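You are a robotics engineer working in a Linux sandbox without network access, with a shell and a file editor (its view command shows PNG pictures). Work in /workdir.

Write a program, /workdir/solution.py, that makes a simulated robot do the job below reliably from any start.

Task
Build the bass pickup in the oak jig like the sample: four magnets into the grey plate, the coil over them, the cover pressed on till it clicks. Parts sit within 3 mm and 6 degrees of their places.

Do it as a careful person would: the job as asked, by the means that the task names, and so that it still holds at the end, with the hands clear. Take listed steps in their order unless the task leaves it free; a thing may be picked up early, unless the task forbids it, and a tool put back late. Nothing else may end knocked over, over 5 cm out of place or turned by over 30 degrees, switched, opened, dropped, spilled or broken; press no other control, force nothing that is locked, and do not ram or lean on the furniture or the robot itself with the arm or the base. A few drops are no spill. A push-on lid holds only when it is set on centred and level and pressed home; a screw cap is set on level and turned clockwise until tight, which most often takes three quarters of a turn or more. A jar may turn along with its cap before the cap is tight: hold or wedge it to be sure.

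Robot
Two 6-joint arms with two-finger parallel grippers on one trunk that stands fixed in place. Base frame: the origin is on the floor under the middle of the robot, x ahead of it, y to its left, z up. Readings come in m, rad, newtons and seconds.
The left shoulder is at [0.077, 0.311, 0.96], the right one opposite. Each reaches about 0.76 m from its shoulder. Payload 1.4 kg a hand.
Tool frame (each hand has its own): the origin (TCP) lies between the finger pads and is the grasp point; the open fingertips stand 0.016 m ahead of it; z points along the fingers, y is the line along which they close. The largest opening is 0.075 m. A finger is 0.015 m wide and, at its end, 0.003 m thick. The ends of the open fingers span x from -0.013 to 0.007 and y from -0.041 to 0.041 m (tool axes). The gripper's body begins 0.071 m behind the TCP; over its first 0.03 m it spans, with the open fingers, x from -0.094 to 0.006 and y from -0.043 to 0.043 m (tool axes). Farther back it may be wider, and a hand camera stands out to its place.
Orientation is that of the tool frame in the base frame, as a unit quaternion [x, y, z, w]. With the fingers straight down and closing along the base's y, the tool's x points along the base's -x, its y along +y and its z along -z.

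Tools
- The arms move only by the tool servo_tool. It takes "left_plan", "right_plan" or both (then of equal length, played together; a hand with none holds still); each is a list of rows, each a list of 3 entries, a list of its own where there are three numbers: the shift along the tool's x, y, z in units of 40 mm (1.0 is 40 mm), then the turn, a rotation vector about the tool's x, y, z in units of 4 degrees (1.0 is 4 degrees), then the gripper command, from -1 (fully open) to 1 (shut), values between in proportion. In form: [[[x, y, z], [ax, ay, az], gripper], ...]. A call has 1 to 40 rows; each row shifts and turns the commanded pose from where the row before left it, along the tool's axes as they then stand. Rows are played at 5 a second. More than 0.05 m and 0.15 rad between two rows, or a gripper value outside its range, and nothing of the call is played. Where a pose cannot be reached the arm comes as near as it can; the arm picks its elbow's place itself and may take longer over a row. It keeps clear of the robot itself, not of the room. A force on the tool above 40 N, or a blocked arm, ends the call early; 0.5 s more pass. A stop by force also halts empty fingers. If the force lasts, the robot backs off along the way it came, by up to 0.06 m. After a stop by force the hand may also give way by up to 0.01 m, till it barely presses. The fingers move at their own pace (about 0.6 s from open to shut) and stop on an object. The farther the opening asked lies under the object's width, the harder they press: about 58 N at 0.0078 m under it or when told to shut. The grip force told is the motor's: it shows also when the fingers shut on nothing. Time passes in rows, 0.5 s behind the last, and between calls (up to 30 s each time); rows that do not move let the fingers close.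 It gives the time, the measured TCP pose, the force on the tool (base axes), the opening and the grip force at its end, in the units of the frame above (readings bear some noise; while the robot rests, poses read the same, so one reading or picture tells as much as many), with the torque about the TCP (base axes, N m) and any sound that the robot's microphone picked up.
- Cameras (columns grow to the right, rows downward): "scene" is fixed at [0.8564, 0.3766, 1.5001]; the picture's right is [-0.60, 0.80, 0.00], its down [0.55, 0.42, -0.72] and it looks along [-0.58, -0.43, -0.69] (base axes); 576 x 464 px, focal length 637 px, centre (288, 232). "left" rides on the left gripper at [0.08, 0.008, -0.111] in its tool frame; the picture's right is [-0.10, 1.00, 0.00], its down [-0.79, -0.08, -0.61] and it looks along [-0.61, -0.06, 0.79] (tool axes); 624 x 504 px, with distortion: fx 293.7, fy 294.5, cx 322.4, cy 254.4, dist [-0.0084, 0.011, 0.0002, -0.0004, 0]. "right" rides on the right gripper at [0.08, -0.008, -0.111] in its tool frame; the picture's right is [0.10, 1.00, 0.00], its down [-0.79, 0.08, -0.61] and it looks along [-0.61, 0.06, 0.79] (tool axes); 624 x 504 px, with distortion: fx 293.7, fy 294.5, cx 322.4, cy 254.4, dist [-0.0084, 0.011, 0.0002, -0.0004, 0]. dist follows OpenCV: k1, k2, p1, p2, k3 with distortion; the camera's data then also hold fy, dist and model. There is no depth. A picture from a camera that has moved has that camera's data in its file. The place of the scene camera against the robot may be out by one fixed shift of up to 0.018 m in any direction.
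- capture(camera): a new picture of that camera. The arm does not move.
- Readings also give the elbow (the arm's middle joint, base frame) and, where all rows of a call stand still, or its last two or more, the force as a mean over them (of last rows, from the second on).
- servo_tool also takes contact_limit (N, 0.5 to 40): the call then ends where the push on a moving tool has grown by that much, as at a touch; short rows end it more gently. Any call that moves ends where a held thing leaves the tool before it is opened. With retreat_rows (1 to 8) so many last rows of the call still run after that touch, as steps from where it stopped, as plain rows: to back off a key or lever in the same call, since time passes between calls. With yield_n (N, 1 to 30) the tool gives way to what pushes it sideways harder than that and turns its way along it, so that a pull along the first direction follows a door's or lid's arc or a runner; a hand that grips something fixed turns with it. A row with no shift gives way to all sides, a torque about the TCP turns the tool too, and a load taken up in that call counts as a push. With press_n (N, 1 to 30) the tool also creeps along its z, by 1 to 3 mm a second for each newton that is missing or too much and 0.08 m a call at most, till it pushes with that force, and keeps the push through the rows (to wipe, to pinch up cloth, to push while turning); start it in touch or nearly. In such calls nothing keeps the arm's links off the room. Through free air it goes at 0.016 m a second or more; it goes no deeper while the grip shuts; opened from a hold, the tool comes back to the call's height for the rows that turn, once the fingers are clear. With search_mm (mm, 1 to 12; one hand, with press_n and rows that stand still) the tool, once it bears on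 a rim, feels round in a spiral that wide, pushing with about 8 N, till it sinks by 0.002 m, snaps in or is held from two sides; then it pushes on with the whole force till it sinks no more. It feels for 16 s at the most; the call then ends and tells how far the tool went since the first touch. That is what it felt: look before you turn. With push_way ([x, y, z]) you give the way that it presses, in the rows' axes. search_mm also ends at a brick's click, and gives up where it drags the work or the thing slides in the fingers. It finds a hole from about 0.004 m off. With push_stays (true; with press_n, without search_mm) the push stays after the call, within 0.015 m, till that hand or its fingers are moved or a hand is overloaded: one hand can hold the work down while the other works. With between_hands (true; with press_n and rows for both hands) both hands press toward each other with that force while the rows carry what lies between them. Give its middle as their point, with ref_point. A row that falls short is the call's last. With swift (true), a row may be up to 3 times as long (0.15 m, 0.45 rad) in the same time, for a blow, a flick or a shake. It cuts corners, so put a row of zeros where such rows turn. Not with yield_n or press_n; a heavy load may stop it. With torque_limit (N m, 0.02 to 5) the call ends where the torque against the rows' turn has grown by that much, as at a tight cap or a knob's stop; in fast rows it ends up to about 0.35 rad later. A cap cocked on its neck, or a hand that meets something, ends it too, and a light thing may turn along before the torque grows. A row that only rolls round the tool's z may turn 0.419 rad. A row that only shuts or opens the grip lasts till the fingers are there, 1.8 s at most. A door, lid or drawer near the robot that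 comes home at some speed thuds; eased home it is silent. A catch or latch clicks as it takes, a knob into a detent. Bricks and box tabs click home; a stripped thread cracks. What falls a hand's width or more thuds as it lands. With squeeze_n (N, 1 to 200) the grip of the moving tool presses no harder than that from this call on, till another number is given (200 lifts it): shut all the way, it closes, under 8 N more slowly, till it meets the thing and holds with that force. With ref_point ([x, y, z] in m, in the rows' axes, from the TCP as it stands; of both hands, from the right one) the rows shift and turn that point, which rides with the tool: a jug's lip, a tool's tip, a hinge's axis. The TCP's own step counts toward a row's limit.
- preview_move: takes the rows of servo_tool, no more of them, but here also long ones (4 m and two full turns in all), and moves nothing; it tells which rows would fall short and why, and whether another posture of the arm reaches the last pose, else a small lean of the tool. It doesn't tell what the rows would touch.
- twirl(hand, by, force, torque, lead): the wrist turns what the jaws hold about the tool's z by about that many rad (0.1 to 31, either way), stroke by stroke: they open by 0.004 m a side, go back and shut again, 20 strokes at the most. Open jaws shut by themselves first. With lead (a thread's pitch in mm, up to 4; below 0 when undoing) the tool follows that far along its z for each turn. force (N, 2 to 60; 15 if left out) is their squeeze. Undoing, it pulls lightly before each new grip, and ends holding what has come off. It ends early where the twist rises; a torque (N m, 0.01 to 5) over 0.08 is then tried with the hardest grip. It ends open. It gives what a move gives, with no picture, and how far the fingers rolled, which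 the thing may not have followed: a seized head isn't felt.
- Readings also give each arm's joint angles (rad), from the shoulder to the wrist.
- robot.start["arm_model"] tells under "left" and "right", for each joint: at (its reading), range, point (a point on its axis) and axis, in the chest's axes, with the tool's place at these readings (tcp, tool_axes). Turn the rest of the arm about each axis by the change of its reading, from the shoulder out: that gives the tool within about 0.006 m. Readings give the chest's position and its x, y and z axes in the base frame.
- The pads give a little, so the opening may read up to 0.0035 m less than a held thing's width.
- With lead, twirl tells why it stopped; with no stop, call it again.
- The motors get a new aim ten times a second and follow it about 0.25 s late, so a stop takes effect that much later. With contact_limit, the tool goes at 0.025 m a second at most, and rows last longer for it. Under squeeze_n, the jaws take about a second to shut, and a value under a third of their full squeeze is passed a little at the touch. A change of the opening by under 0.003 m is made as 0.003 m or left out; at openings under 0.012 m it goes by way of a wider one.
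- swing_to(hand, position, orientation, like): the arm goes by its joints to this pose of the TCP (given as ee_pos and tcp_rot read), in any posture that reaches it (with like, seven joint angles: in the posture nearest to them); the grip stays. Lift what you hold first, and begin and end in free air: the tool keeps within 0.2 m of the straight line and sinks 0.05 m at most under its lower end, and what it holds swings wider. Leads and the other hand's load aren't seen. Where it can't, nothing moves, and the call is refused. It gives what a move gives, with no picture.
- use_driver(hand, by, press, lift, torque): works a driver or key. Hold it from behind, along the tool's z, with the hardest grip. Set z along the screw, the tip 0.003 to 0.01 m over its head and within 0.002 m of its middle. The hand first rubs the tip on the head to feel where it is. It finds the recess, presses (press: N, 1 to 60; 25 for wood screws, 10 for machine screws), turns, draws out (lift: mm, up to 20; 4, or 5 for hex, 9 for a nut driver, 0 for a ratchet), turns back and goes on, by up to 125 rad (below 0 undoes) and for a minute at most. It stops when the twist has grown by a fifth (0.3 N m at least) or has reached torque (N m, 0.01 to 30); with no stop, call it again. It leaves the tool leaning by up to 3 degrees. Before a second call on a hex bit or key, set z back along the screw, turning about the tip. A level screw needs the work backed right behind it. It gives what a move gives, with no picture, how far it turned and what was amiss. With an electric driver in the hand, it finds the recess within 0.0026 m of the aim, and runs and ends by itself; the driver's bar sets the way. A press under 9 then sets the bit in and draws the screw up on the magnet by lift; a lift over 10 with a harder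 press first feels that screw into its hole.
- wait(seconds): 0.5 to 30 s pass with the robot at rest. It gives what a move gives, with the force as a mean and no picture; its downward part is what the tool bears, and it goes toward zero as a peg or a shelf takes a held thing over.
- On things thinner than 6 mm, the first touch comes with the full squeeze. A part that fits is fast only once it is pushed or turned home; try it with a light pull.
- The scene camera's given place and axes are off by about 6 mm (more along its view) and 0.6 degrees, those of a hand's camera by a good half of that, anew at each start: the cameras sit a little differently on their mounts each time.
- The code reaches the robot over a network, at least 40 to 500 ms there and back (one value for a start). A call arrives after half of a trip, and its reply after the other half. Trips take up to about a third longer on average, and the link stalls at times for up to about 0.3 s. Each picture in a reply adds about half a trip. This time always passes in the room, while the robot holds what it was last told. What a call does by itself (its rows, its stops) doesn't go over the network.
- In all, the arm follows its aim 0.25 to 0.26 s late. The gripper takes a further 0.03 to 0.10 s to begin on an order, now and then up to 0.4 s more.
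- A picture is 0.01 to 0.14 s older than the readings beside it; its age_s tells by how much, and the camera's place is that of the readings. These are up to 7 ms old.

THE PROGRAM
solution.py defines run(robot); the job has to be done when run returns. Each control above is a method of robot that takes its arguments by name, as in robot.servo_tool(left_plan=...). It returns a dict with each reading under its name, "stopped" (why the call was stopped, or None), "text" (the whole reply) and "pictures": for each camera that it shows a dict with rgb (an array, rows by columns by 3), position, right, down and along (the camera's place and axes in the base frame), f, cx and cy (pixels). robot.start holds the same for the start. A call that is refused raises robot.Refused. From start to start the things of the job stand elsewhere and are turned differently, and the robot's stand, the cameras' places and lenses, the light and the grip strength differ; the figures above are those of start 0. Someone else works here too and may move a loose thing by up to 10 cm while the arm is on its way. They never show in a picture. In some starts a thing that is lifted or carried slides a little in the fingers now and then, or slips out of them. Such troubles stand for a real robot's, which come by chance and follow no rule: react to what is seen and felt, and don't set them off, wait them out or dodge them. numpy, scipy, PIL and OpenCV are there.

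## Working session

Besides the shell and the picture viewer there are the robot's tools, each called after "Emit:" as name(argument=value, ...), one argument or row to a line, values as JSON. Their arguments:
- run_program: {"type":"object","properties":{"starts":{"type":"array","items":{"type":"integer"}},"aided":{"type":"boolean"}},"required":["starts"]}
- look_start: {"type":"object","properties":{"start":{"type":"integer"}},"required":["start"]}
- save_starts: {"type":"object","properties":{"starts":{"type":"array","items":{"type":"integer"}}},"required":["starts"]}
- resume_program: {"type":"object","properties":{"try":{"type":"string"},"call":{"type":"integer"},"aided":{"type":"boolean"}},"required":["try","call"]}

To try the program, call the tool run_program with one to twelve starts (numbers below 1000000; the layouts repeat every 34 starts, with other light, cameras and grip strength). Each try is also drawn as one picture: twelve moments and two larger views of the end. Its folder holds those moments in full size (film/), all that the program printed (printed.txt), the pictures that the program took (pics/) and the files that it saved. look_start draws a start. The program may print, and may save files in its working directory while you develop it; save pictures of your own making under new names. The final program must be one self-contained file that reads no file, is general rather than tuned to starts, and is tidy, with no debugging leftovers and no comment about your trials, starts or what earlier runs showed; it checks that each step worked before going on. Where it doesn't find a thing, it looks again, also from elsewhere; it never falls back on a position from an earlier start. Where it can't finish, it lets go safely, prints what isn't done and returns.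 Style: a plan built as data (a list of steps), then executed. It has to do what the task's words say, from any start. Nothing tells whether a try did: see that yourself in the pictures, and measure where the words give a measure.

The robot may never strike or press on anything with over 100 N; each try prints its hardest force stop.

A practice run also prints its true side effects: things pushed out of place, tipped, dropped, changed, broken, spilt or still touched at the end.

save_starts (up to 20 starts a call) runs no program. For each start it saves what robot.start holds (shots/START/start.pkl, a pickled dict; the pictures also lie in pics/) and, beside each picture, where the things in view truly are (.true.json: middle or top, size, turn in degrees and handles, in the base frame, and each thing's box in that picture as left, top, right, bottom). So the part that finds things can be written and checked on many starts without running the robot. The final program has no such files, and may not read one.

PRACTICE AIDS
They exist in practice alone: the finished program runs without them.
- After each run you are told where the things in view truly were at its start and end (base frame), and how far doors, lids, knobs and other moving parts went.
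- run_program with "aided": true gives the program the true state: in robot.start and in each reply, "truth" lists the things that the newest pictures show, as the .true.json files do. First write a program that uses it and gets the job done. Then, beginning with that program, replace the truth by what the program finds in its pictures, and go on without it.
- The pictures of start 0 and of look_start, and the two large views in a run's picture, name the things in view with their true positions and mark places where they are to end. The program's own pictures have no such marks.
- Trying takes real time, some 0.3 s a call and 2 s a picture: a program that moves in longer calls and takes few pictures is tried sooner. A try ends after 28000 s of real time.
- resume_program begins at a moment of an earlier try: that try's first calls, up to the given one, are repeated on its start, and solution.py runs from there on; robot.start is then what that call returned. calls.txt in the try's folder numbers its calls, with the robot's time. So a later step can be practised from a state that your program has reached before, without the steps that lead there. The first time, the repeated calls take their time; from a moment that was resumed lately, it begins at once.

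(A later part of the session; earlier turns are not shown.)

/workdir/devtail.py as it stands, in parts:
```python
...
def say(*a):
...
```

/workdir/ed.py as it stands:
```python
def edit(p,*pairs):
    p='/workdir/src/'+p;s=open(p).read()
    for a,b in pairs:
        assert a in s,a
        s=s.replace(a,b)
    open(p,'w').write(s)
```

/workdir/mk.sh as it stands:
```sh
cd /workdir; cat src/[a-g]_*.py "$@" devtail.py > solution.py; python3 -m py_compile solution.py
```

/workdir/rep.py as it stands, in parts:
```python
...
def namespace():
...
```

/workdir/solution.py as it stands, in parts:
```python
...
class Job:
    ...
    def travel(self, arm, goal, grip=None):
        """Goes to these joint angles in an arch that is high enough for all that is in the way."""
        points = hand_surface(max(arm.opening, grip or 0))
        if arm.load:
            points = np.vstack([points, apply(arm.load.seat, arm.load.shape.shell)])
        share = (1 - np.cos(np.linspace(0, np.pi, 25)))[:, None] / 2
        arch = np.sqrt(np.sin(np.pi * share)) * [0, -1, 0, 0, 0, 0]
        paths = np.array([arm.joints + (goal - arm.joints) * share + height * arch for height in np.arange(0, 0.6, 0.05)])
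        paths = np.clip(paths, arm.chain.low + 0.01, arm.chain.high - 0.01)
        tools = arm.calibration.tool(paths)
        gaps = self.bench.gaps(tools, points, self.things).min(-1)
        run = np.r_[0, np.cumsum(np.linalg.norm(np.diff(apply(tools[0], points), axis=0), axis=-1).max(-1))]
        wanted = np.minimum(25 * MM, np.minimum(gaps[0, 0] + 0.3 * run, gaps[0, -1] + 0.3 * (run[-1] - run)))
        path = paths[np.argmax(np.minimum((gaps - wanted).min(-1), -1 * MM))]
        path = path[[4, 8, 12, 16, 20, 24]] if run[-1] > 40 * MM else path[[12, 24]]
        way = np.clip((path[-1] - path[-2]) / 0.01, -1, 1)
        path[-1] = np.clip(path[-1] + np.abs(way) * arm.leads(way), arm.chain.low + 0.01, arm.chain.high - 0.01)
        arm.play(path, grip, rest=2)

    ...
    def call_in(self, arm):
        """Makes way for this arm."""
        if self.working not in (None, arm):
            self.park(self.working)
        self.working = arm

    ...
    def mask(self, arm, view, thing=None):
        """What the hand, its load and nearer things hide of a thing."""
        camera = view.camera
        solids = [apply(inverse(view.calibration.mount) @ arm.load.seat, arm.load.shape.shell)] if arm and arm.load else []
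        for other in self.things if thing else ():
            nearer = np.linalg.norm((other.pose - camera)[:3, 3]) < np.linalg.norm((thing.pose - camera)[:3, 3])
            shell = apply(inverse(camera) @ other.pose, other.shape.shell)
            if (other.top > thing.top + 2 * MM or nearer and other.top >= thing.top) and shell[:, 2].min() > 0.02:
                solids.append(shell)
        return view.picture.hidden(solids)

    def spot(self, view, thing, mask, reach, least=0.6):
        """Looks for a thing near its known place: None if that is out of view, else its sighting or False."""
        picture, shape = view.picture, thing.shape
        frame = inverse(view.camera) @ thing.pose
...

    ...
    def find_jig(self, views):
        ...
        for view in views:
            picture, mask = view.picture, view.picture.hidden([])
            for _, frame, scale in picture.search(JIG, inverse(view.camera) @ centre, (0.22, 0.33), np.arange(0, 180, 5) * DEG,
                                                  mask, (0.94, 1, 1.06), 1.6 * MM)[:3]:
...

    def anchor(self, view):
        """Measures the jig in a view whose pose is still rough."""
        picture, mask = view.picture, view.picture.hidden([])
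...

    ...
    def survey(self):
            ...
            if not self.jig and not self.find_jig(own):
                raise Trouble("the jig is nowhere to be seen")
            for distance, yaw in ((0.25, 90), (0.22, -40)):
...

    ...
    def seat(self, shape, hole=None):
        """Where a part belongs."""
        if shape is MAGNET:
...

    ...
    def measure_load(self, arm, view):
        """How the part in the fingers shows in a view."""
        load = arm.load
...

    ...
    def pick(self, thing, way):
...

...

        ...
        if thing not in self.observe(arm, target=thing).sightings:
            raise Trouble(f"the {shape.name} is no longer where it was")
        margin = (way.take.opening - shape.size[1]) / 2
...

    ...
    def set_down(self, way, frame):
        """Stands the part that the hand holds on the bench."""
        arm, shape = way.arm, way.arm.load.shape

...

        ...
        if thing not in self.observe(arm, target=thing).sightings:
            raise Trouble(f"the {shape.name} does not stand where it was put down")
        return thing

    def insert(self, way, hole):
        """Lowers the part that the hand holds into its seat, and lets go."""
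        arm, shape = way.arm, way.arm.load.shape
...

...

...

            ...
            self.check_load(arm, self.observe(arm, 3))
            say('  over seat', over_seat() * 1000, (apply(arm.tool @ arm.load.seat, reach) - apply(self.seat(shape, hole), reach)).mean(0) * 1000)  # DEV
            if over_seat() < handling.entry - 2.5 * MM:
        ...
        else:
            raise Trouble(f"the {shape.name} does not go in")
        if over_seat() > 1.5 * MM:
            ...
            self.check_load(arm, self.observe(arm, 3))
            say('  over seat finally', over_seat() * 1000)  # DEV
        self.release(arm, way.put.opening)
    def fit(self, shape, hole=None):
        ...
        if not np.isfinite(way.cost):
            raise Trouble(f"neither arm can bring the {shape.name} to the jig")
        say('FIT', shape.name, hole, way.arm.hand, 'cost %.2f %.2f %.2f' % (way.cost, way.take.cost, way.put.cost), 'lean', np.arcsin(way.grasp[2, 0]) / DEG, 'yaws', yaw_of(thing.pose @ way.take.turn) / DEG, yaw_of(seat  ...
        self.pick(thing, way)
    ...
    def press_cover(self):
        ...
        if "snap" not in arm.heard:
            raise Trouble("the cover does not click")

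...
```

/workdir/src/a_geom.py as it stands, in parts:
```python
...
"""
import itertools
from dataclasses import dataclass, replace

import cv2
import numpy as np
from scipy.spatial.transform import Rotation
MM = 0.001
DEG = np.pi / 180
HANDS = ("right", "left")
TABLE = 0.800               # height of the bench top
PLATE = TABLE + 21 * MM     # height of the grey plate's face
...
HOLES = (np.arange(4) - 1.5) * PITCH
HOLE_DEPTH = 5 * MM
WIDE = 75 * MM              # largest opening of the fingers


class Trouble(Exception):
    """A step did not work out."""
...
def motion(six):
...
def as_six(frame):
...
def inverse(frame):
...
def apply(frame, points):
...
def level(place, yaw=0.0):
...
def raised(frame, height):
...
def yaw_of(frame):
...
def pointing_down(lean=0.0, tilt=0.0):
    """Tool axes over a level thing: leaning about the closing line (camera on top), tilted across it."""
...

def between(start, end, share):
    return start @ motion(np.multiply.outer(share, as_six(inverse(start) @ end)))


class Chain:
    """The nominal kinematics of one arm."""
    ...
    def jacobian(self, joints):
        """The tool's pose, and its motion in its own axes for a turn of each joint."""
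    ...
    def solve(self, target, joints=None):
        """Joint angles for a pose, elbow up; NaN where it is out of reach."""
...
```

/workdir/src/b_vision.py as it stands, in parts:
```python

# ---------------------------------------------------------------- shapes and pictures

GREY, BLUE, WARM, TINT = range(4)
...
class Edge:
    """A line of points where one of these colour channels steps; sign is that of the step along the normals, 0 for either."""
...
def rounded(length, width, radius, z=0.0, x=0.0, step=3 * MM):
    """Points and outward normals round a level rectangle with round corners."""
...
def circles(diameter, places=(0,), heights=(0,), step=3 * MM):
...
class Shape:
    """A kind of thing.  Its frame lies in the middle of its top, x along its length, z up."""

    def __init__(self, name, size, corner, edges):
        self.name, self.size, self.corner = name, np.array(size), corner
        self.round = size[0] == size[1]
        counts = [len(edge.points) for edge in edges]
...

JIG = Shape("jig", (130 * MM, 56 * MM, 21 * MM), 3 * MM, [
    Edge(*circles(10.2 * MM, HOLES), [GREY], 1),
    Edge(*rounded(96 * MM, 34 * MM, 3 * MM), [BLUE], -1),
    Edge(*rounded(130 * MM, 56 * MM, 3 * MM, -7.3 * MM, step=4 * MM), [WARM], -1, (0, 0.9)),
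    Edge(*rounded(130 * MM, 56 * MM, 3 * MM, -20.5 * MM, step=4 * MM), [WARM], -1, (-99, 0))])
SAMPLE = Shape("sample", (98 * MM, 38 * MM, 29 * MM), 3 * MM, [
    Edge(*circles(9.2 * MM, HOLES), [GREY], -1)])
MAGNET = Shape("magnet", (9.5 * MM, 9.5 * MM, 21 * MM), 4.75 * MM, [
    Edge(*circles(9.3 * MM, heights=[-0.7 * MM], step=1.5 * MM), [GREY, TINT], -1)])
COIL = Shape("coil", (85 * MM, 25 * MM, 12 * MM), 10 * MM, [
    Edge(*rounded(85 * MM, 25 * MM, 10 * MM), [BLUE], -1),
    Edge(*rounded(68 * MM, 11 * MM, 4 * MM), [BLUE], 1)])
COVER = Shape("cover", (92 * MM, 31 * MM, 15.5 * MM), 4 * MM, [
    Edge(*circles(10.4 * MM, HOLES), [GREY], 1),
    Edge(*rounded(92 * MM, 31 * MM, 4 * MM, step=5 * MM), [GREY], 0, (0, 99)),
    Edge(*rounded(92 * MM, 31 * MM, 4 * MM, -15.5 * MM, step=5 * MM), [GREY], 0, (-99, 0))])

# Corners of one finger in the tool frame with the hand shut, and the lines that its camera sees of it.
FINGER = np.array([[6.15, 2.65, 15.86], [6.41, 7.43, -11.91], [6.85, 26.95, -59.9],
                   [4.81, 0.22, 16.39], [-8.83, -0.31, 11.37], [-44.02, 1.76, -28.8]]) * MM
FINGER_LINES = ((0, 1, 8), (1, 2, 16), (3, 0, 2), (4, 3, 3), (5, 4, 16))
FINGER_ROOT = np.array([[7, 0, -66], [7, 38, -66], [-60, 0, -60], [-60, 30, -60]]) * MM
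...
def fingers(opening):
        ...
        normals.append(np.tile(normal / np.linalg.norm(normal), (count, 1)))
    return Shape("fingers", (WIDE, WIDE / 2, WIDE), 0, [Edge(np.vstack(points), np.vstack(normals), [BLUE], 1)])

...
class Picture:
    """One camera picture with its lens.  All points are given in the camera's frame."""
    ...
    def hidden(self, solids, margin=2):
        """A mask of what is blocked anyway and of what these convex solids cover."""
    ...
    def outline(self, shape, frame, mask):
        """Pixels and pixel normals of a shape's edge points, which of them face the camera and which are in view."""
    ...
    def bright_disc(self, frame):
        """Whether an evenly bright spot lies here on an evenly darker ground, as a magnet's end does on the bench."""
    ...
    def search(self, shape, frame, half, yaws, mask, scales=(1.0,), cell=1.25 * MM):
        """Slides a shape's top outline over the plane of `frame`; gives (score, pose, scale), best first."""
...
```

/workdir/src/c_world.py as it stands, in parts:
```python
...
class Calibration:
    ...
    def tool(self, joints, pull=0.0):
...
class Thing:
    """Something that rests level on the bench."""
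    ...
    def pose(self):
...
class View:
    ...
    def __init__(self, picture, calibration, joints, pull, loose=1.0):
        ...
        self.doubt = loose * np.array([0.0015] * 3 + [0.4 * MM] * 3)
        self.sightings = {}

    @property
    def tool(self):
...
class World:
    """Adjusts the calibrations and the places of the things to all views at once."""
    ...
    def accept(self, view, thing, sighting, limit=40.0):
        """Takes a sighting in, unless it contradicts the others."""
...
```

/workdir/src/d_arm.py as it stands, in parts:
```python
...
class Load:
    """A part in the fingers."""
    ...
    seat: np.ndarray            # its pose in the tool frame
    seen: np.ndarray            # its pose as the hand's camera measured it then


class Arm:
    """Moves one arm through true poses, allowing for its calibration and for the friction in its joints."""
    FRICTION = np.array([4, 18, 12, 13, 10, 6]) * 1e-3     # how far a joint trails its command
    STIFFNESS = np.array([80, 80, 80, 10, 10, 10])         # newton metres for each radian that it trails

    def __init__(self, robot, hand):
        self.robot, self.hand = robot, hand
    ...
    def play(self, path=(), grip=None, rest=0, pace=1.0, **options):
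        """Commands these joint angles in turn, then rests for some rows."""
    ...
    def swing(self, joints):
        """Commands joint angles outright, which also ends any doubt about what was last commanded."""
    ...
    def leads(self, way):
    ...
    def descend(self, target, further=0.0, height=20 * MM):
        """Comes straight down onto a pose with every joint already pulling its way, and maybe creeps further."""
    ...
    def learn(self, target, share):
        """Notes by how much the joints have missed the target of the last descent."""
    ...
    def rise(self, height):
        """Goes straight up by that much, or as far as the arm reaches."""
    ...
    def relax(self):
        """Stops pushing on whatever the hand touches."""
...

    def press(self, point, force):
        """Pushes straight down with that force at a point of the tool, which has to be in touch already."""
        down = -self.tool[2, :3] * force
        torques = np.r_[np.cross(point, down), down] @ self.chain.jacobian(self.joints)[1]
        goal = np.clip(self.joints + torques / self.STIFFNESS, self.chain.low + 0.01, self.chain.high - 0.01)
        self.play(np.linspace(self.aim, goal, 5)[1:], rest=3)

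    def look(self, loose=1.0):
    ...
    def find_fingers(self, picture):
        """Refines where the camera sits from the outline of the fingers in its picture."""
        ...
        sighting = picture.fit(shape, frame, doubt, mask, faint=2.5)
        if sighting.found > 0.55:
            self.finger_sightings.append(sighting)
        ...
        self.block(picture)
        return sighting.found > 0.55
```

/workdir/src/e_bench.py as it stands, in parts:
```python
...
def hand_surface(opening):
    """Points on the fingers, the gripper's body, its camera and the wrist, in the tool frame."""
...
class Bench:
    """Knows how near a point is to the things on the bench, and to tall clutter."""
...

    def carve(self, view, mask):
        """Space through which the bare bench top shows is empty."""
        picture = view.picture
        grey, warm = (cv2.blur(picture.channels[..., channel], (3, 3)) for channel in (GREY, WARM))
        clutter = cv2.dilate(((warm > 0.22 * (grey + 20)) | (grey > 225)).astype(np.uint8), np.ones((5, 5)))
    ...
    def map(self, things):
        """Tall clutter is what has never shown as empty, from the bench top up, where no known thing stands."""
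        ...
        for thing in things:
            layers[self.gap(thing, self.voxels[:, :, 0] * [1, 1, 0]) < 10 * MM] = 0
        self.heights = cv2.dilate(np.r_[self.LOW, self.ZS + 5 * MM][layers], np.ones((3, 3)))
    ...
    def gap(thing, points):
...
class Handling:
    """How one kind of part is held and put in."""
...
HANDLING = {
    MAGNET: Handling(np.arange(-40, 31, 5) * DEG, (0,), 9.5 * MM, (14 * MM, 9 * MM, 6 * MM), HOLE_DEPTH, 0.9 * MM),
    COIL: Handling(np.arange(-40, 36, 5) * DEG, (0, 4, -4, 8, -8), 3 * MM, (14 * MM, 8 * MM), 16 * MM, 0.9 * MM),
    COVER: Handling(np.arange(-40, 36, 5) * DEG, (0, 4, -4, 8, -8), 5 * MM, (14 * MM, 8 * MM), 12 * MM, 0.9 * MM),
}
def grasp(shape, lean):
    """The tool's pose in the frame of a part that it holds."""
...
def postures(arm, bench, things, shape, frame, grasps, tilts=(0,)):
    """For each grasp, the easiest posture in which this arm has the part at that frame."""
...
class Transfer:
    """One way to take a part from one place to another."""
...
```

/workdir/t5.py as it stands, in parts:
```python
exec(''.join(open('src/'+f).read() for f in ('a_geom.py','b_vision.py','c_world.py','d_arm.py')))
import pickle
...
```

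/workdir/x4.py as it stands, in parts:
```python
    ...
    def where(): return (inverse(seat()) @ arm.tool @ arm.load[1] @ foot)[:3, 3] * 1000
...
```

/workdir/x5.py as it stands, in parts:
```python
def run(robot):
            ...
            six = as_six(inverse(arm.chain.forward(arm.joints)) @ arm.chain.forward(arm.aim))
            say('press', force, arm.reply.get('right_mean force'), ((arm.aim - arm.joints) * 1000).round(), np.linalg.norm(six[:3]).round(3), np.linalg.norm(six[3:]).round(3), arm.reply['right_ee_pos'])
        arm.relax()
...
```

```bash
cd /workdir; mkdir -p old; cp src/f_job.py old/f_job_022.py; cat > src/f_job.py <<'E'

# ---------------------------------------------------------------- looking about

PARTS = {COIL: 1, COVER: 1, MAGNET: 4}
SEATS = {0: MAGNET, 1: MAGNET, 2: MAGNET, 3: MAGNET, "coil": COIL, "cover": COVER}
OVERVIEWS = (((0.43, 0.28, -90), (0.41, 0.2, 0), (0.43, 0.12, 90), (0.43, 0.0, 70)),       # x, y outward, yaw of the hand
             ((0.52, 0.3, 60), (0.33, 0.26, -60), (0.33, 0.08, -30), (0.5, 0.14, -50)))


class Lookout:
    """Moves the arms over the bench, and keeps track of what is on it."""

    def __init__(self, robot):
        self.robot = robot
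        self.arms = [Arm(robot, hand) for hand in HANDS]
        self.world, self.bench = World(), Bench()
        self.jig = self.sample = None
        self.loose = []         # parts that lie about
        self.fitted = {}        # parts in the jig, by their seats
        self.working = None     # the arm that is over the bench

    @property
    def things(self):
        return [thing for thing in (self.jig, self.sample, *self.loose, *self.fitted.values()) if thing]

    def seat(self, name):
        """Where a part belongs."""
        shape = SEATS[name]
        if shape is MAGNET:
            return self.jig.pose @ pose((HOLES[name], 0, shape.size[2] - HOLE_DEPTH))
        tops = np.array([self.fitted[hole].place[1:] for hole in range(4)])
        along = HOLES @ tops
        return level((*tops.mean(0), PLATE + shape.size[2]), np.arctan2(along[1], along[0]))

    def missing(self, shape):
        """How many things of this shape are not accounted for."""
        return PARTS.get(shape, 1) - sum(thing.shape is shape for thing in self.things)

    def travel(self, arm, goal, grip=None):
        """Goes to these joint angles in an arch that is high enough for all that is in the way."""
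        points = hand_surface(max(arm.opening, grip or 0))
        if arm.load:
            points = np.vstack([points, apply(arm.load.seat, arm.load.shape.shell)])
        share = (1 - np.cos(np.linspace(0, np.pi, 25)))[:, None] / 2
        arch = np.sqrt(np.sin(np.pi * share)) * [0, -1, 0, 0, 0, 0]
        paths = np.array([arm.joints + (goal - arm.joints) * share + height * arch for height in np.arange(0, 0.6, 0.05)])
        paths = np.clip(paths, arm.chain.low + 0.01, arm.chain.high - 0.01)
        tools = arm.calibration.tool(paths)
        gaps = self.bench.gaps(tools, points, self.things).min(-1)
        run = np.r_[0, np.cumsum(np.linalg.norm(np.diff(apply(tools[0], points), axis=0), axis=-1).max(-1))]
        wanted = np.minimum(25 * MM, np.minimum(gaps[0, 0] + 0.3 * run, gaps[0, -1] + 0.3 * (run[-1] - run)))
        path = paths[np.argmax(np.minimum((gaps - wanted).min(-1), -1 * MM))]
        path = path[[4, 8, 12, 16, 20, 24]] if run[-1] > 40 * MM else path[[12, 24]]
        way = np.clip((path[-1] - path[-2]) / 0.01, -1, 1)
        path[-1] = np.clip(path[-1] + np.abs(way) * arm.leads(way), arm.chain.low + 0.01, arm.chain.high - 0.01)
        arm.play(path, grip, rest=2)

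    def park(self, arm):
        side = np.sign(arm.chain.points[0, 1])
        self.travel(arm, arm.chain.solve(level((0.22, 0.47 * side, 1.0)) @ pointing_down()), None if arm.load else 20 * MM)
        arm.swing(arm.aim)
        self.working = None

    def call_in(self, arm):
        """Makes way for this arm."""
        if self.working not in (None, arm):
            self.park(self.working)
        self.working = arm

    def look_at(self, point, distance, arms=None, yaw=None, earlier=(), target=None):
        """Points a hand camera steeply at a spot, from another side than the earlier views; yaw is a wish for the hand."""
        yaws, leans = (grid.ravel() * DEG for grid in np.meshgrid(np.arange(-150, 151, 10), np.arange(-40, 41, 10)))
        options = []
        for arm in arms or self.arms:
            cameras = level((0, 0, 0), yaws) @ pointing_down(leans) @ arm.calibration.mount
            rays = cameras[:, :3, :3] @ np.array([0, -0.35, 0.937])
            cameras[:, :3, 3] = point - distance * rays
            tools = cameras @ inverse(arm.calibration.mount)
            joints = arm.calibration.joints(tools)
            gaps = self.bench.gaps(tools, hand_surface(arm.opening), self.things).min(-1)
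            cost = np.arccos(-rays[:, 2]) + 0.25 * (arm is not self.working) + (0 if yaw is None else 0.5 * np.abs(yaws - yaw))
            for view in earlier:
                cost += np.exp(-np.sum((cameras - view.camera)[:, :3, 3] ** 2, 1) / (0.4 * distance) ** 2)
            cost[(arm.chain.room(joints) < 0.08) | (gaps < 20 * MM)] = np.inf
            options.append((cost.min(), arm, joints[cost.argmin()]))
        cost, arm, joints = min(options, key=lambda option: option[0])
        if not np.isfinite(cost):
            return None
        self.call_in(arm)
        self.travel(arm, joints, 20 * MM)
        return self.observe(arm, target=target, reach=20 * MM)

    def mask(self, view, thing, load=None):
        """What the hand, its load and nearer things hide of a thing."""
        camera = view.camera
        solids = [apply(inverse(view.calibration.mount) @ load.seat, load.shape.shell)] if load else []
        for other in self.things:
            nearer = np.linalg.norm((other.pose - camera)[:3, 3]) < np.linalg.norm((thing.pose - camera)[:3, 3])
            shell = apply(inverse(camera) @ other.pose, other.shape.shell)
            if (other.top > thing.top + 2 * MM or nearer and other.top >= thing.top) and shell[:, 2].min() > 0.02:
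                solids.append(shell)
        return view.picture.hidden(solids)

    def spot(self, view, thing, reach, load=None):
        """Looks for a thing near its known place: None if that is out of view, else its sighting or False."""
        picture, shape = view.picture, thing.shape
        frame = inverse(view.camera) @ thing.pose
        distance = np.linalg.norm(frame[:3, 3])
        if distance > 0.45 or view.camera[2, 3] - thing.top < 0.2 * distance or frame[2, 3] < 0.5 * distance:
            return None
        mask = self.mask(view, thing, load)
        _, _, facing, visible = picture.outline(shape, frame, mask)
        if visible.sum() < (0.2 if shape is JIG else 0.6) * facing.sum():
            return None
        if reach:
            yaws = [0] if shape.round else np.arange(-6, 7, 3) * DEG
            matches = [match for match in picture.search(shape, frame, (reach, reach), yaws, mask) if match[0] > 0.4]
            if not matches:
                return False
            frame = max(matches, key=lambda match: match[0] - 0.2 * np.linalg.norm((match[1] - frame)[:3, 3]) / reach)[1]
        turn = 0.003 if shape.round else 0.015
        sighting = picture.fit(shape, frame, np.array([turn] * 3 + [2 * MM] * 3), mask)
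        return sighting if sighting.found > shape.proof else False

    def observe(self, arm, loose=1.0, target=None, reach=14 * MM):
        """Takes a picture and measures the known things in it; a target is sought within the given reach."""
        view = arm.look(loose)
        steady = sum(other.calibration is view.calibration and self.jig in other.sightings for other in self.world.views) > 2
        for thing in self.things + ([] if target in self.things + [None] else [target]):
            if self.jig and (view.sightings or thing is not self.sample):
                span = (0 if steady else 25 * MM) if thing is self.jig else reach if thing is target else 7 * MM
                sighting = self.spot(view, thing, min(span, 7 * MM) if thing.top > PLATE + 9 * MM else span, arm.load)
                if sighting:
                    self.world.accept(view, thing, sighting)
        arm.stray = view.stray
        if view.sightings and not arm.load:
            self.bench.carve(view)
        return view

    def find_jig(self, views):
        """Searches the whole bench for the jig."""
        centre = level((0.5, 0, PLATE))
        for view in views:
            picture, mask = view.picture, view.picture.hidden([])
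            for _, frame, scale in picture.search(JIG, inverse(view.camera) @ centre, (0.22, 0.33), np.arange(0, 180, 5) * DEG,
                                                  mask, (0.94, 1, 1.06), 1.6 * MM)[:3]:
                frame[:3, 3] /= scale
                sighting = picture.fit(JIG, frame, np.array([0.05] * 3 + [5 * MM] * 3), mask, 5)
                if sighting.seen > 0.8 and sighting.found > 0.82:
                    frame = view.camera @ sighting.pose
                    self.jig = Thing(JIG, level((*frame[:2, 3], PLATE), yaw_of(frame) % np.pi))
                    self.world.accept(view, self.jig, sighting)
                    return

    def anchor(self, view):
        """Measures the jig in a view whose pose is still rough."""
        picture, mask = view.picture, view.picture.hidden([])
        for _, frame, scale in picture.search(JIG, inverse(view.camera) @ self.jig.pose, (45 * MM, 45 * MM),
                                              np.arange(-9, 10, 3) * DEG, mask, np.arange(0.88, 1.13, 0.04))[:1]:
            frame[:3, 3] /= scale
            sighting = picture.fit(JIG, frame, np.array([0.05] * 3 + [5 * MM] * 3), mask, 5)
            if sighting.seen > 0.7 and sighting.found > 0.8:
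                self.world.accept(view, self.jig, sighting)

    def overview(self, arm, spots):
        side = np.sign(arm.chain.points[0, 1])
        views = [self.look_at(np.array([x, y * side, PLATE]), 0.29, [arm], yaw * side * DEG) for x, y, yaw in spots]
        return [view for view in views if view]

    def calibrate(self):
        """Finds the jig and calibrates both arms on it and on their own fingers; gives the views taken."""
        for arm in self.arms:
            arm.find_fingers(Picture(self.robot.start["pictures"][arm.hand]))
            self.park(arm)
        views = {arm: [] for arm in self.arms}
        for spots, arm in itertools.product(OVERVIEWS, self.arms):
            if not self.jig or not views[arm]:
                new = self.overview(arm, spots)
                for view in new:
                    arm.find_fingers(view.picture)
                views[arm] += new
                if not self.jig:
                    self.find_jig(new)
        if not self.jig:
            raise Trouble("the jig is nowhere to be seen")
        for arm in self.arms[::-1]:
            close = []
            for distance in (0.25, 0.22):
                close += filter(None, [self.look_at(self.jig.pose[:3, 3], distance, [arm], earlier=close)])
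            views[arm] += close
            for view in views[arm][::-1]:
                if self.jig not in view.sightings:
                    self.anchor(view)
                self.bench.carve(view)
        return sum(views.values(), [])

    def hints(self, view, shape):
        """What looks like a thing of this shape on the bench, each as (how much so, its pose to the camera)."""
        if shape not in view.hints:
            picture, mask = view.picture, view.picture.hidden([])
            region = level((self.jig.place[1] - 0.06, self.jig.place[2] + 0.03, TABLE + shape.size[2]))
            yaws = [0] if shape.round else np.arange(0, 180, 4) * DEG
            view.hints[shape] = []
            for score, frame, _ in picture.search(shape, inverse(view.camera) @ region, (0.22, 0.35), yaws, mask)[:14]:
                if score > 0.45 and np.linalg.norm(frame[:3, 3]) < 0.45:
                    sighting = picture.fit(shape, frame, np.array([0.003 if shape.round else 0.015] * 3 + [2 * MM] * 3), mask)
                    dull = shape is MAGNET and not picture.bright_disc(sighting.pose)
                    view.hints[shape].append((score * sighting.found ** 2 * sighting.seen * (0.3 if dull else 1), frame))
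        return view.hints[shape]

    def confirm(self, thing, views, looks=2, arms=None):
        """Looks at a thing from close by, and if it does not show, from elsewhere; the views join the given ones."""
        own = []
        for _ in range(looks):
            view = self.look_at(thing.pose[:3, 3], 0.19 if thing.shape.round else 0.22, arms, earlier=own, target=thing)
            if view:
                own.append(view)
                views.append(view)
                if thing in view.sightings:
                    return True
        return False

    def find(self, shape, views):
        """Checks the likeliest places in these views till no thing of this shape is missing."""
        failed = []
        while self.missing(shape) > 0 and len(failed) < 3:
            hints = [(rating, Thing(shape, view.camera @ frame)) for view in views for rating, frame in self.hints(view, shape)]
            hints = [(rating, thing) for rating, thing in hints
                     if all(self.bench.gap(other, thing.pose[None, :3, 3] * [1, 1, 0])[0] > 4 * MM for other in self.things + failed)]
            ratings = [rating + 0.5 * sum(more for more, other in hints if np.linalg.norm(other.place[1:] - thing.place[1:]) < 9 * MM)
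                       for rating, thing in hints]
            say('hints', shape.name, [(round(float(r), 2), (h[1].place * [57.3, 1000, 1000]).round().tolist()) for r, h in sorted(zip(ratings, hints), key=lambda e: -e[0])[:1]])  # DEV
            if max(ratings, default=0) < 0.3:
                return
            thing = hints[np.argmax(ratings)][1]
            if not self.confirm(thing, views):
                failed.append(thing)
                continue
            for view in views:
                sighting = thing not in view.sightings and view in self.world.views and self.spot(view, thing, 7 * MM)
                if sighting:
                    self.world.accept(view, thing, sighting)
            if shape is SAMPLE:
                self.sample = thing
            else:
                self.loose.append(thing)

    def check_seats(self, views):
        """Sees which seats of the jig are filled."""
        fitted = {}
        for name, shape in SEATS.items():
            if shape is MAGNET or all(hole in fitted for hole in range(4)):
                self.fitted = {**self.fitted, **fitted}
                thing = self.fitted.get(name) or Thing(shape, self.seat(name))
                for view in views:
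                    sighting = thing not in view.sightings and self.spot(view, thing, 4 * MM)
                    if sighting:
                        self.world.accept(view, thing, sighting)
                if any(thing in view.sightings for view in views) or name == "coil" and "cover" in self.fitted:
                    fitted[name] = thing
        self.fitted = fitted

    def take_stock(self, views=()):
        """Finds out anew where all parts are, beginning with these views if there are any."""
        views = list(views)
        if not views:
            for _ in range(2):
                views += filter(None, [self.look_at(self.jig.pose[:3, 3], 0.23, earlier=views)])
            self.check_seats(views)
            self.loose = [thing for thing in self.loose if any(thing in view.sightings for view in views) or self.confirm(thing, views)]
        for spots, arm in [((), self.arms[0]), *itertools.product(OVERVIEWS[::-1], self.arms)]:
            views += self.overview(arm, spots)
            for shape in (SAMPLE, *PARTS):
                self.find(shape, views)
            if all(self.missing(shape) <= 0 for shape in PARTS):
                return
        raise Trouble("not to be seen: " + ", ".join(shape.name for shape in PARTS if self.missing(shape) > 0))


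# ---------------------------------------------------------------- handling the parts

class Job(Lookout):
    """Takes the parts to their seats."""

    # Where a part is aimed at each try, along the fingers' width and across it.
    PECKS = np.array([(0, 0), (0, 0), (1.4, 0), (-1.4, 0), (0, 1.3), (0, -1.3), (2.8, 0), (-2.8, 0)]) * MM

    def __init__(self, robot):
        super().__init__(robot)
        self.area = None        # corners of the part of the bench where things were found
        self.order = None       # the holes in the order in which they are filled
        self.setbacks = 0       # failures since the last success; they vary the choice of posture
        self.chance = np.random.default_rng(0)
        self.clicked = self.clear = False

    def survey(self):
        self.take_stock([] if self.jig else self.calibrate())
        places = np.array([thing.place[1:] for thing in self.things])
        self.area = places.min(0), places.max(0)
        self.bench.map(self.things)
        hardness = []
        for hole, neighbour in ((3, 2), (0, 1)):
            others = [*filter(None, (self.jig, self.sample)), Thing(MAGNET, self.seat(neighbour))]
            grasps = grasp(MAGNET, HANDLING[MAGNET].leans)
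            hardness.append(min(way.cost for arm in self.arms for way in postures(arm, self.bench, others, MAGNET, self.seat(hole), grasps)))
        self.order = (0, 1, 2, 3) if hardness[0] < hardness[1] else (3, 2, 1, 0)

    def transfer(self, thing, source, goal, tilts=(0,)):
        """The best way to take a part from one frame to another."""
        others = [other for other in self.things if other is not thing]
        leans = HANDLING[thing.shape].leans
        grasps = grasp(thing.shape, leans)
        liking = ((leans - 10 * DEG) / (55 * DEG)) ** 2 + 0.5 * self.setbacks * self.chance.random(len(leans))
        ways = []
        for arm in self.arms:
            takes = postures(arm, self.bench, others, thing.shape, source, grasps)
            puts = postures(arm, self.bench, others, thing.shape, goal, grasps, tilts)
            ways += [Transfer(0.7 * take.cost + put.cost + extra + 0.2 * (arm is not self.working), arm, hold, take, put)
                     for hold, take, put, extra in zip(grasps, takes, puts, liking)]
        return min(ways, key=lambda way: way.cost)

    def free_spots(self, thing):
        """Poses on the bench with room for a part, among the places where things were found."""
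        (near, right), (_, left) = self.area
        spots = np.array(list(itertools.product(np.arange(near, self.jig.place[1], 0.015), np.arange(right, left, 0.015), [TABLE])))
        space = np.min([self.bench.gap(other, spots) for other in self.things if other is not thing], 0) - thing.shape.size[0] / 2
        merit = np.minimum(space, 40 * MM) - 0.15 * np.linalg.norm(spots[:, :2] - [max(0.38, near + 0.02), 0], axis=1)
        chosen = []
        for spot in spots[np.argsort(-merit)][space[np.argsort(-merit)] > 6 * MM]:
            if len(chosen) < 4 and all(np.linalg.norm(spot - other) > 50 * MM for other in chosen):
                chosen.append(spot)
        yaws = [0] if thing.shape.round else np.arange(0, 180, 30) * DEG
        return [level(spot + [0, 0, thing.shape.size[2]], yaw) for spot in chosen for yaw in yaws]

    def aim_at(self, arm, target, points, accuracy, tries, watch=None):
        """Repeats a descent onto target() till these points of the tool arrive within the accuracy; gives the last view."""
        for attempt in range(tries):
            arm.descend(target())
            view = self.observe(arm, target=watch)
            if arm.load:
                self.check_load(arm, view)
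            miss = apply(arm.tool, points) - apply(target(), points)
            say('  aim', (miss.mean(0) * 1000).round(2), np.abs(miss[:, :2]).max().round(5) * 1000, arm.leads(arm.way) * 1000)  # DEV
            close = np.linalg.norm(miss[:, :2], axis=1).max() < accuracy and abs(miss[:, 2].mean()) < 2 * MM
            arm.learn(target(), 0.3 if close else 0.6 if attempt == 0 else 0.45)
            if close:
                break
        return view

    def measure_load(self, arm, view):
        """How the part in the fingers shows in a view."""
        load = arm.load
        if arm.opening < load.shape.size[1] - 4 * MM:
            arm.load = None
            raise Trouble(f"the {load.shape.name} is not in the fingers")
        doubt = [0.003, 0.003, 0.003, 1 * MM, 0.3 * MM, 1 * MM] if load.shape.round else [0.005, 0.03, 0.005, 2 * MM, 0.5 * MM, 2 * MM]
        return view.picture.fit(load.shape, load.seen, np.array(doubt), view.picture.hidden([]), either=load.shape is COVER)

    def check_load(self, arm, view):
        sighting = self.measure_load(arm, view)
        say('  load', round(sighting.seen, 2), round(sighting.found, 2), as_six(inverse(arm.load.seen) @ sighting.pose) * 1000, arm.opening)  # DEV

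    def pick(self, thing, way):
        arm, shape = way.arm, thing.shape
        tips = np.array([[0, 0, 11 * MM]])
        above = shape.size[2] - HANDLING[shape].tips + 5 * MM

        def target(height=0.0):
            return raised(thing.pose @ way.take.turn @ way.grasp, height)

        self.confirm(thing, [], 1, [arm])
        self.call_in(arm)
        self.travel(arm, arm.along(target(above + 15 * MM)), way.take.opening)
        views = [self.observe(arm, target=thing)]
        views.append(self.aim_at(arm, lambda: target(above), tips, 0.3 * (way.take.opening - shape.size[1]), 4, thing))
        if not any(thing in view.sightings for view in views):
            raise Trouble(f"the {shape.name} is no longer where it was")
        self.aim_at(arm, target, tips, 2.2 * MM, 3, thing)
        arm.relax()
        arm.play(grip=0, rest=5)
        self.loose.remove(thing)
        slip = as_six(way.grasp @ inverse(arm.tool) @ thing.pose @ way.take.turn)
        say('  seat', slip * 1000)  # DEV
        seat = inverse(way.grasp) @ motion(slip * [0, 1, 0, 1, 0, 1])     # the pads centre and square the part
        arm.load = Load(shape, seat, inverse(arm.calibration.mount) @ seat, thing.pose, way.take)
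        view = self.observe(arm)
        self.check_load(arm, view)  # DEV
        arm.load.seen = self.measure_load(arm, view).pose
        arm.rise(35 * MM)
        self.check_load(arm, self.observe(arm))

    def release(self, arm, opening):
        arm.relax()
        arm.play(grip=opening, rest=4)
        arm.load = None
        arm.rise(30 * MM)

    def set_down(self, arm, frame, posture):
        """Stands the part that the hand holds on the bench."""
        shape = arm.load.shape

        def target(height=0.0):
            return raised(frame @ posture.turn @ inverse(arm.load.seat), height)

        self.travel(arm, arm.along(target(28 * MM)))
        self.aim_at(arm, lambda: target(6 * MM), arm.load.seat[None, :3, 3], 4 * MM, 2)
        arm.descend(target(1 * MM), 5 * MM)
        rest = arm.tool @ arm.load.seat
        thing = Thing(shape, level((*rest[:2, 3], frame[2, 3]), yaw_of(rest)))
        self.release(arm, posture.opening)
        self.loose.append(thing)
        if thing not in self.observe(arm, target=thing).sightings and not self.confirm(thing, []):
            raise Trouble(f"the {shape.name} does not stand where it was put down")
        return thing

    def insert(self, way, name):
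        """Lowers the part that the hand holds into its seat, and lets go."""
        arm, shape = way.arm, way.arm.load.shape
        handling = HANDLING[shape]
        ends = np.array([[-1, 0, 0], [1, 0, 0]]) * (0 if shape.round else HOLES[-1]) - [0, 0, shape.size[2]]
        foot = pose((0, 0, -shape.size[2]))
        aside = np.zeros(2)

        def target(height):
            return raised(self.seat(name) @ foot @ way.put.turn @ pose((*aside, 0)) @ inverse(arm.load.seat @ foot), height)

        def over_seat():
            return (arm.tool @ arm.load.seat @ foot)[2, 3] - (self.seat(name) @ foot)[2, 3]

        hover = handling.entry + 4 * MM
        self.travel(arm, arm.along(target(max(hover, 18 * MM) + 12 * MM)))
        self.check_load(arm, self.observe(arm))
        for aside in self.PECKS:
            self.aim_at(arm, lambda: target(hover), apply(arm.load.seat, ends), handling.accuracy, 3)
            arm.descend(target(handling.entry - 1.5 * MM), 7 * MM)
            self.check_load(arm, self.observe(arm, 3))
            say('  over seat', over_seat() * 1000, (apply(arm.tool @ arm.load.seat, ends) - apply(self.seat(name), ends)).mean(0) * 1000)  # DEV
            if over_seat() < handling.entry - 2.5 * MM:
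                break
            arm.relax()
            arm.rise(10 * MM)
        else:
            raise Trouble(f"the {shape.name} does not go in")
        if over_seat() > 1.5 * MM:
            depths = np.linspace(0, over_seat() + 2 * MM, int(over_seat() / (3 * MM)) + 3)
            path = arm.along(raised(arm.tool, -depths))
            arm.play(arm.aim + path - path[0], rest=2)
            self.check_load(arm, self.observe(arm, 3))
            say('  over seat finally', over_seat() * 1000)  # DEV
        self.release(arm, way.put.opening)

    def fit(self, name):
        """Brings a part into this seat, by way of a better place to take it from if need be."""
        shape, seat = SEATS[name], self.seat(name)
        tilts = HANDLING[shape].tilts
        self.bench.map(self.things)
        choices = [(self.transfer(thing, thing.pose, seat, tilts), thing) for thing in self.loose if thing.shape is shape]
        if not choices:
            raise Trouble(f"no {shape.name} is at hand")
        way, thing = min(choices, key=lambda choice: choice[0].cost)
        say('direct', [round(float(c[0].cost), 2) for c in choices])  # DEV
        if way.cost > 3.5:
            relays = [(self.transfer(thing, thing.pose, spot), self.transfer(thing, spot, seat, tilts), spot)
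                      for spot in self.free_spots(thing)]
            for first, second, spot in sorted(relays, key=lambda relay: relay[0].cost + relay[1].cost)[:1]:
                say('relay', first.cost, second.cost, spot[:3, 3])  # DEV
                if first.cost + second.cost + 1.5 < way.cost:
                    self.pick(thing, first)
                    thing = self.set_down(first.arm, spot, first.put)
                    way = self.transfer(thing, thing.pose, self.seat(name), tilts)
        if not np.isfinite(way.cost):
            raise Trouble(f"neither arm can bring the {shape.name} to the jig")
        say('FIT', shape.name, name, way.arm.hand, 'cost %.2f %.2f %.2f' % (way.cost, way.take.cost, way.put.cost), 'lean %.0f yaws %.0f %.0f tilt %.0f' % (np.arcsin(way.grasp[2, 0]) / DEG, yaw_of(thing.pose @ way.take.turn) / DEG, yaw_of(seat @ way.put.turn) / DEG, way.put.turn[2, 1] / DEG), way.take.opening, way.put.opening)  # DEV
        self.pick(thing, way)
        self.insert(way, name)
        self.fitted[name] = thing = Thing(FITTED.get(shape, shape), self.seat(name))
        self.observe(way.arm, target=thing)
        seen = self.confirm(thing, [], 3)
        for k, t in self.fitted.items(): say('  fitted', k, seen, (inverse(self.jig.pose) @ t.pose)[:3, 3] * 1000, round((t.place[0] - self.jig.place[0]) / DEG, 1))  # DEV
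        if not seen:
            raise Trouble(f"the {shape.name} does not show in its seat")

    def press_posture(self):
        """The arm, tool pose, opening and way to push with which the cover is pressed with the least strain."""
        cover = self.fitted["cover"]
        yaws, leans, slants = (grid.ravel() for grid in np.meshgrid(
            np.arange(0, 360, 15) * DEG, np.r_[-40:-4:4, 6:31:6] * DEG, (0, 0.1, 0.2)))
        spans = np.arange(7, 21) * MM
        xs, ys = np.abs(np.outer(np.sin(yaws), spans)), np.abs(np.outer(np.cos(yaws), spans))
        land = np.minimum(np.hypot(xs[..., None] - HOLES, ys[..., None]).min(-1) - 5 * MM, COVER.size[1] / 2 - ys)
        openings = 2 * spans[land.argmax(1)] - 3 * MM
        tips = np.c_[6 * MM * np.sign(-leans), 0 * leans, 16 * MM + 0 * leans] * [-1, 1, 1]
        tools = cover.pose @ level((0, 0, 0), yaws) @ pointing_down(leans) @ pose(-tips)
        gaps = self.bench.gaps(tools, hand_surface(30 * MM), [thing for thing in (self.sample, *self.loose) if thing]).min(-1)
        options = []
        for arm in self.arms:
            outward = (cover.pose[:3, 3] - arm.chain.points[0]) * [1, 1, 0]
            pushes = np.outer(slants, outward / np.linalg.norm(outward)) - [0, 0, 1]
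            joints = arm.calibration.joints(tools)
            room = np.minimum(arm.chain.room(joints), arm.chain.room(arm.calibration.joints(raised(tools, 28 * MM))) + 0.03)
            strain = 25 * arm.give(np.nan_to_num(joints), tips, (pushes[:, None] @ tools[:, :3, :3])[:, 0]) / arm.MOST_GIVE
            cost = (np.sum(strain ** 2, 1) + 5 * slants ** 2 + (1 - np.minimum(room / 0.25, 1)) ** 2
                    + 0.2 * self.setbacks * self.chance.random(len(yaws)))
            best = np.where((room > 0.03) & (gaps > 10 * MM), cost, np.inf).argmin()
            if room[best] > 0.03 and gaps[best] > 10 * MM:
                options.append((cost[best], arm, inverse(cover.pose) @ tools[best], openings[best], tips[best], pushes[best]))
                say('press option', arm.hand, round(cost[best], 2), yaws[best] / DEG, leans[best] / DEG, slants[best], openings[best], strain[best], room[best])  # DEV
        if not options:
            raise Trouble("neither arm can press on the cover")
        return min(options, key=lambda option: option[0])[1:]

    def press_cover(self):
        """Presses on the cover beside the magnets, harder and harder, till it clicks."""
        cover = self.fitted["cover"]
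        arm, stance, opening, tip, push = self.press_posture()
        self.call_in(arm)
        self.travel(arm, arm.along(raised(cover.pose @ stance, 25 * MM)), opening)
        self.aim_at(arm, lambda: raised(cover.pose @ stance, 9 * MM), tip[None], 1.5 * MM, 3)
        arm.descend(raised(cover.pose @ stance, 2 * MM), 6 * MM)
        try:
            for force in (10, 16, 20, 23, 25, 33):
                arm.press(tip, force * push)
                say('  press', force, arm.reply.get(arm.hand + '_mean force'), (inverse(cover.pose) @ arm.tool @ np.r_[tip, 1])[:3] * 1000)  # DEV
                if "snap" in arm.heard:
                    break
            arm.play([arm.joints], pace=0.4, rest=1)
        finally:
            self.clicked = "snap" in arm.heard
        arm.rise(30 * MM)
        if not self.clicked:
            raise Trouble("the cover does not click")

    def let_go(self):
        """Puts back what a hand still holds, and lifts it clear of the bench."""
        arm = self.working
        if arm:
            arm.relax()
            if not arm.load:
                arm.play(grip=max(arm.opening, 20 * MM), rest=4)
            arm.rise(30 * MM)
            if arm.load:
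                self.set_down(arm, arm.load.origin, arm.load.taken)

    def withdraw(self):
        if self.working:
            self.park(self.working)
        self.clear = True

    def recover(self):
        self.setbacks += 1
        self.let_go()
        if self.order and not self.clicked:
            self.take_stock()


# ---------------------------------------------------------------- the plan

@dataclass
class Step:
    name: str
    work: Callable
    done: Callable


def plan(job):
    def filled(number):
        return job.order is not None and job.order[number] in job.fitted

    return [
        Step("find the jig and the parts", job.survey, lambda: job.order is not None),
        *(Step(f"set magnet {number + 1} into the plate", lambda number=number: job.fit(job.order[number]),
               lambda number=number: filled(number)) for number in range(4)),
        Step("lay the coil over the magnets", lambda: job.fit("coil"), lambda: "coil" in job.fitted),
        Step("set the cover on", lambda: job.fit("cover"), lambda: "cover" in job.fitted),
        Step("press the cover till it clicks", job.press_cover, lambda: job.clicked),
        Step("take the hands clear", job.withdraw, lambda: job.clear),
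    ]


def attempt(robot, work):
    """Does some work; tells whether that went without trouble."""
    try:
        work()
    except (Trouble, robot.Refused) as trouble:
        print(trouble)
        say('TROUBLE', trouble)  # DEV
        return False
    return True


def run(robot):
    job = Job(robot)
    steps = plan(job)
    failures = Counter()
    while pending := [step for step in steps if not step.done()]:
        step = pending[0]
        say('STEP', step.name)  # DEV
        if attempt(robot, step.work):
            job.setbacks = 0
            continue
        failures[step.name] += 1
        if failures[step.name] > RETRIES:
            attempt(robot, job.let_go)
            attempt(robot, job.withdraw)
            print("Not done:", "; ".join(step.name for step in steps if not step.done()))
            return
        attempt(robot, job.recover)
E
python3 - <<'E'
from ed import edit
edit('a_geom.py',('import itertools\nfrom dataclasses import dataclass, replace\n','import itertools\nfrom collections import Counter\nfrom dataclasses import dataclass, replace\nfrom typing import Callable\n'),
 ('WIDE = 75 * MM              # largest opening of the fingers\n','WIDE = 75 * MM              # largest opening of the fingers\nRETRIES = 3                 # how often a step that failed is tried again\n'),
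 ('''def between(start, end, share):
    return start @ motion(np.multiply.outer(share, as_six(inverse(start) @ end)))


''',''))
edit('b_vision.py',('''    def __init__(self, name, size, corner, edges):
        self.name, self.size, self.corner = name, np.array(size), corner
''','''    def __init__(self, name, size, corner, proof, edges):
        self.name, self.size, self.corner = name, np.array(size), corner
        self.proof = proof      # the share of its outline that has to show
'''),
('21 * MM), 3 * MM, [','21 * MM), 3 * MM, 0.65, ['),('29 * MM), 3 * MM, [','29 * MM), 3 * MM, 0.8, ['),('4.75 * MM, [','4.75 * MM, 0.5, ['),('10 * MM, [\n','10 * MM, 0.65, [\n'),('15.5 * MM), 4 * MM, [','15.5 * MM), 4 * MM, 0.8, ['),
('WIDE), 0, [Edge','WIDE), 0, 0.55, [Edge'),
('''[GREY], 0, (-99, 0))])
''','''[GREY], 0, (-99, 0))])
FITTED = {COVER: Shape("cover", COVER.size, COVER.corner, 0.7, [       # how a part looks in the jig, if different
    Edge(*circles(9.3 * MM, HOLES), [GREY], -1),
    Edge(*rounded(92 * MM, 31 * MM, 4 * MM, step=4 * MM), [GREY], 1, (0, 99)),
    Edge(*rounded(92 * MM, 31 * MM, 4 * MM, -15.5 * MM, step=4 * MM), [GREY], 1, (-99, 0))])}
'''))
edit('c_world.py',('        self.sightings = {}\n','        self.sightings = {}\n        self.hints = {}             # by shape, what a search of the whole picture gave\n'))
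edit('d_arm.py',('''    seen: np.ndarray            # its pose as the hand's camera measured it then
''','''    seen: np.ndarray            # its pose as the hand's camera measured it then
    origin: np.ndarray          # where it was taken from
    taken: "Posture"            # and how
'''),
('''# newton metres for each radian that it trails
''','''# newton metres for each radian that it trails
    MOST_GIVE = np.array([1, 1, 1, 1, 2, 2]) * 0.18        # trailing by more counts as being blocked
'''),
('''    def press(self, point, force):
        """Pushes straight down with that force at a point of the tool, which has to be in touch already."""
        down = -self.tool[2, :3] * force
        torques = np.r_[np.cross(point, down), down] @ self.chain.jacobian(self.joints)[1]
        goal = np.clip(self.joints + torques / self.STIFFNESS, self.chain.low + 0.01, self.chain.high - 0.01)
        self.play(np.linspace(self.aim, goal, 5)[1:], rest=3)
''','''    def give(self, joints, point, force):
        """By how much the joints trail their commands under a push at a point of the tool, both in its axes."""
        wrench = np.concatenate([np.cross(point, force), force], -1)
        return (wrench[..., None, :] @ self.chain.jacobian(joints)[1])[..., 0, :] / self.STIFFNESS

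    def press(self, point, force):
        """Pushes with this force, in the axes of the bench, at a point of the tool that is in touch already."""
        goal = self.joints + self.give(self.joints, point, force @ self.tool[:3, :3])
        self.play(np.linspace(self.aim, np.clip(goal, self.chain.low + 0.01, self.chain.high - 0.01), 5)[1:], rest=3)
'''),
('sighting.found > 0.55:','sighting.found > shape.proof:'),('        return sighting.found > 0.55\n',''))
edit('e_bench.py',('def carve(self, view, mask):','def carve(self, view):'),('picture = view.picture\n','picture, mask = view.picture, view.picture.hidden([])\n'),
('''[1, 1, 0]) < 10 * MM] = 0''','''[1, 1, 0]) < (45 * MM if thing.shape in (JIG, SAMPLE) else 10 * MM)] = 0'''),
('COIL: Handling(np.arange(-40, 36, 5)','COIL: Handling(np.arange(-40, 41, 5)'),('COVER: Handling(np.arange(-40, 36, 5)','COVER: Handling(np.arange(-40, 41, 5)'))
edit('f_job.py',('sum(thing.shape is shape for thing in self.things)','sum(thing.shape.name == shape.name for thing in self.things)'),
('Thing(shape, self.seat(name))\n                for view','Thing(FITTED.get(shape, shape), self.seat(name))\n                for view'),
('tips = np.c_[6 * MM * np.sign(-leans), 0 * leans, 16 * MM + 0 * leans] * [-1, 1, 1]','tips = np.outer(np.sign(leans), (-6 * MM, 0, 0)) + [0, 0, 16 * MM]'))
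E
sh mk.sh; python3 - <<'E'
import sys;sys.path.insert(0,'/workdir')
from rep import *
G=namespace();globals().update({k:v for k,v in G.items() if not k.startswith('__')})
print(apply(pointing_down(20*DEG),np.array([[-6,0,16],[6,0,16.]]))[:,2])
E
```

```text
Traceback (most recent call last):
  File "<stdin>", line 3, in <module>
  File "/workdir/rep.py", line 6, in namespace
    G={'__name__':'sol'};exec(compile(open('/workdir/solution.py').read(),'/workdir/solution.py','exec'),G)
                         ~~~~^^^^^^^^^^^^^^^^^^^^^^^^^^^^^^^^^^^^^^^^^^^^^^^^^^^^^^^^^^^^^^^^^^^^^^^^^^^^^^
  File "/workdir/solution.py", line 542, in <module>
    @dataclass
     ^^^^^^^^^
AttributeError: 'NoneType' object has no attribute '__dict__'. Did you mean: '__dir__'?
```

```bash
cd /workdir; python3 - <<'E'
import re
s=open('src/d_arm.py').read()
m=re.search(r'@dataclass\nclass Load:.*?\n\n\n',s,re.S)
open('src/d_arm.py','w').write(s.replace(m.group(0),''))
open('src/e_bench.py','a').write('\n\n'+m.group(0).replace('"Posture"            #','Posture              #').rstrip()+'\n')
E
sh mk.sh; python3 - <<'E'
import sys;sys.path.insert(0,'/workdir')
from rep import *
G=namespace();globals().update({k:v for k,v in G.items() if not k.startswith('__')})
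print(apply(pointing_down(20*DEG),np.array([[-6,0,16],[6,0,16.]]))[:,2])
E
cat > rpt.sh <<'E'
#!/bin/sh
# short report of a batch: rpt.sh 027
cd /workdir
for d in runs/$1_start*; do
  echo "== $d $(grep -c '^   #' $d/say.txt) calls; $(grep -c 'REJECTED' $d/say.txt) rejected; snap $(grep -c 'heard: snap' $d/say.txt); pecks $(grep -c '  over seat [-0-9]' $d/say.txt)"
  grep "^FIT\|^relay\|^TROUBLE\|Error\|^press option" $d/say.txt | sed 's/np.float64//g' | cut -c1-${2:-110}
  grep "  press " $d/say.txt | tail -1
done
E
chmod +x rpt.sh
```

```text
[-17.09 -12.98]
```

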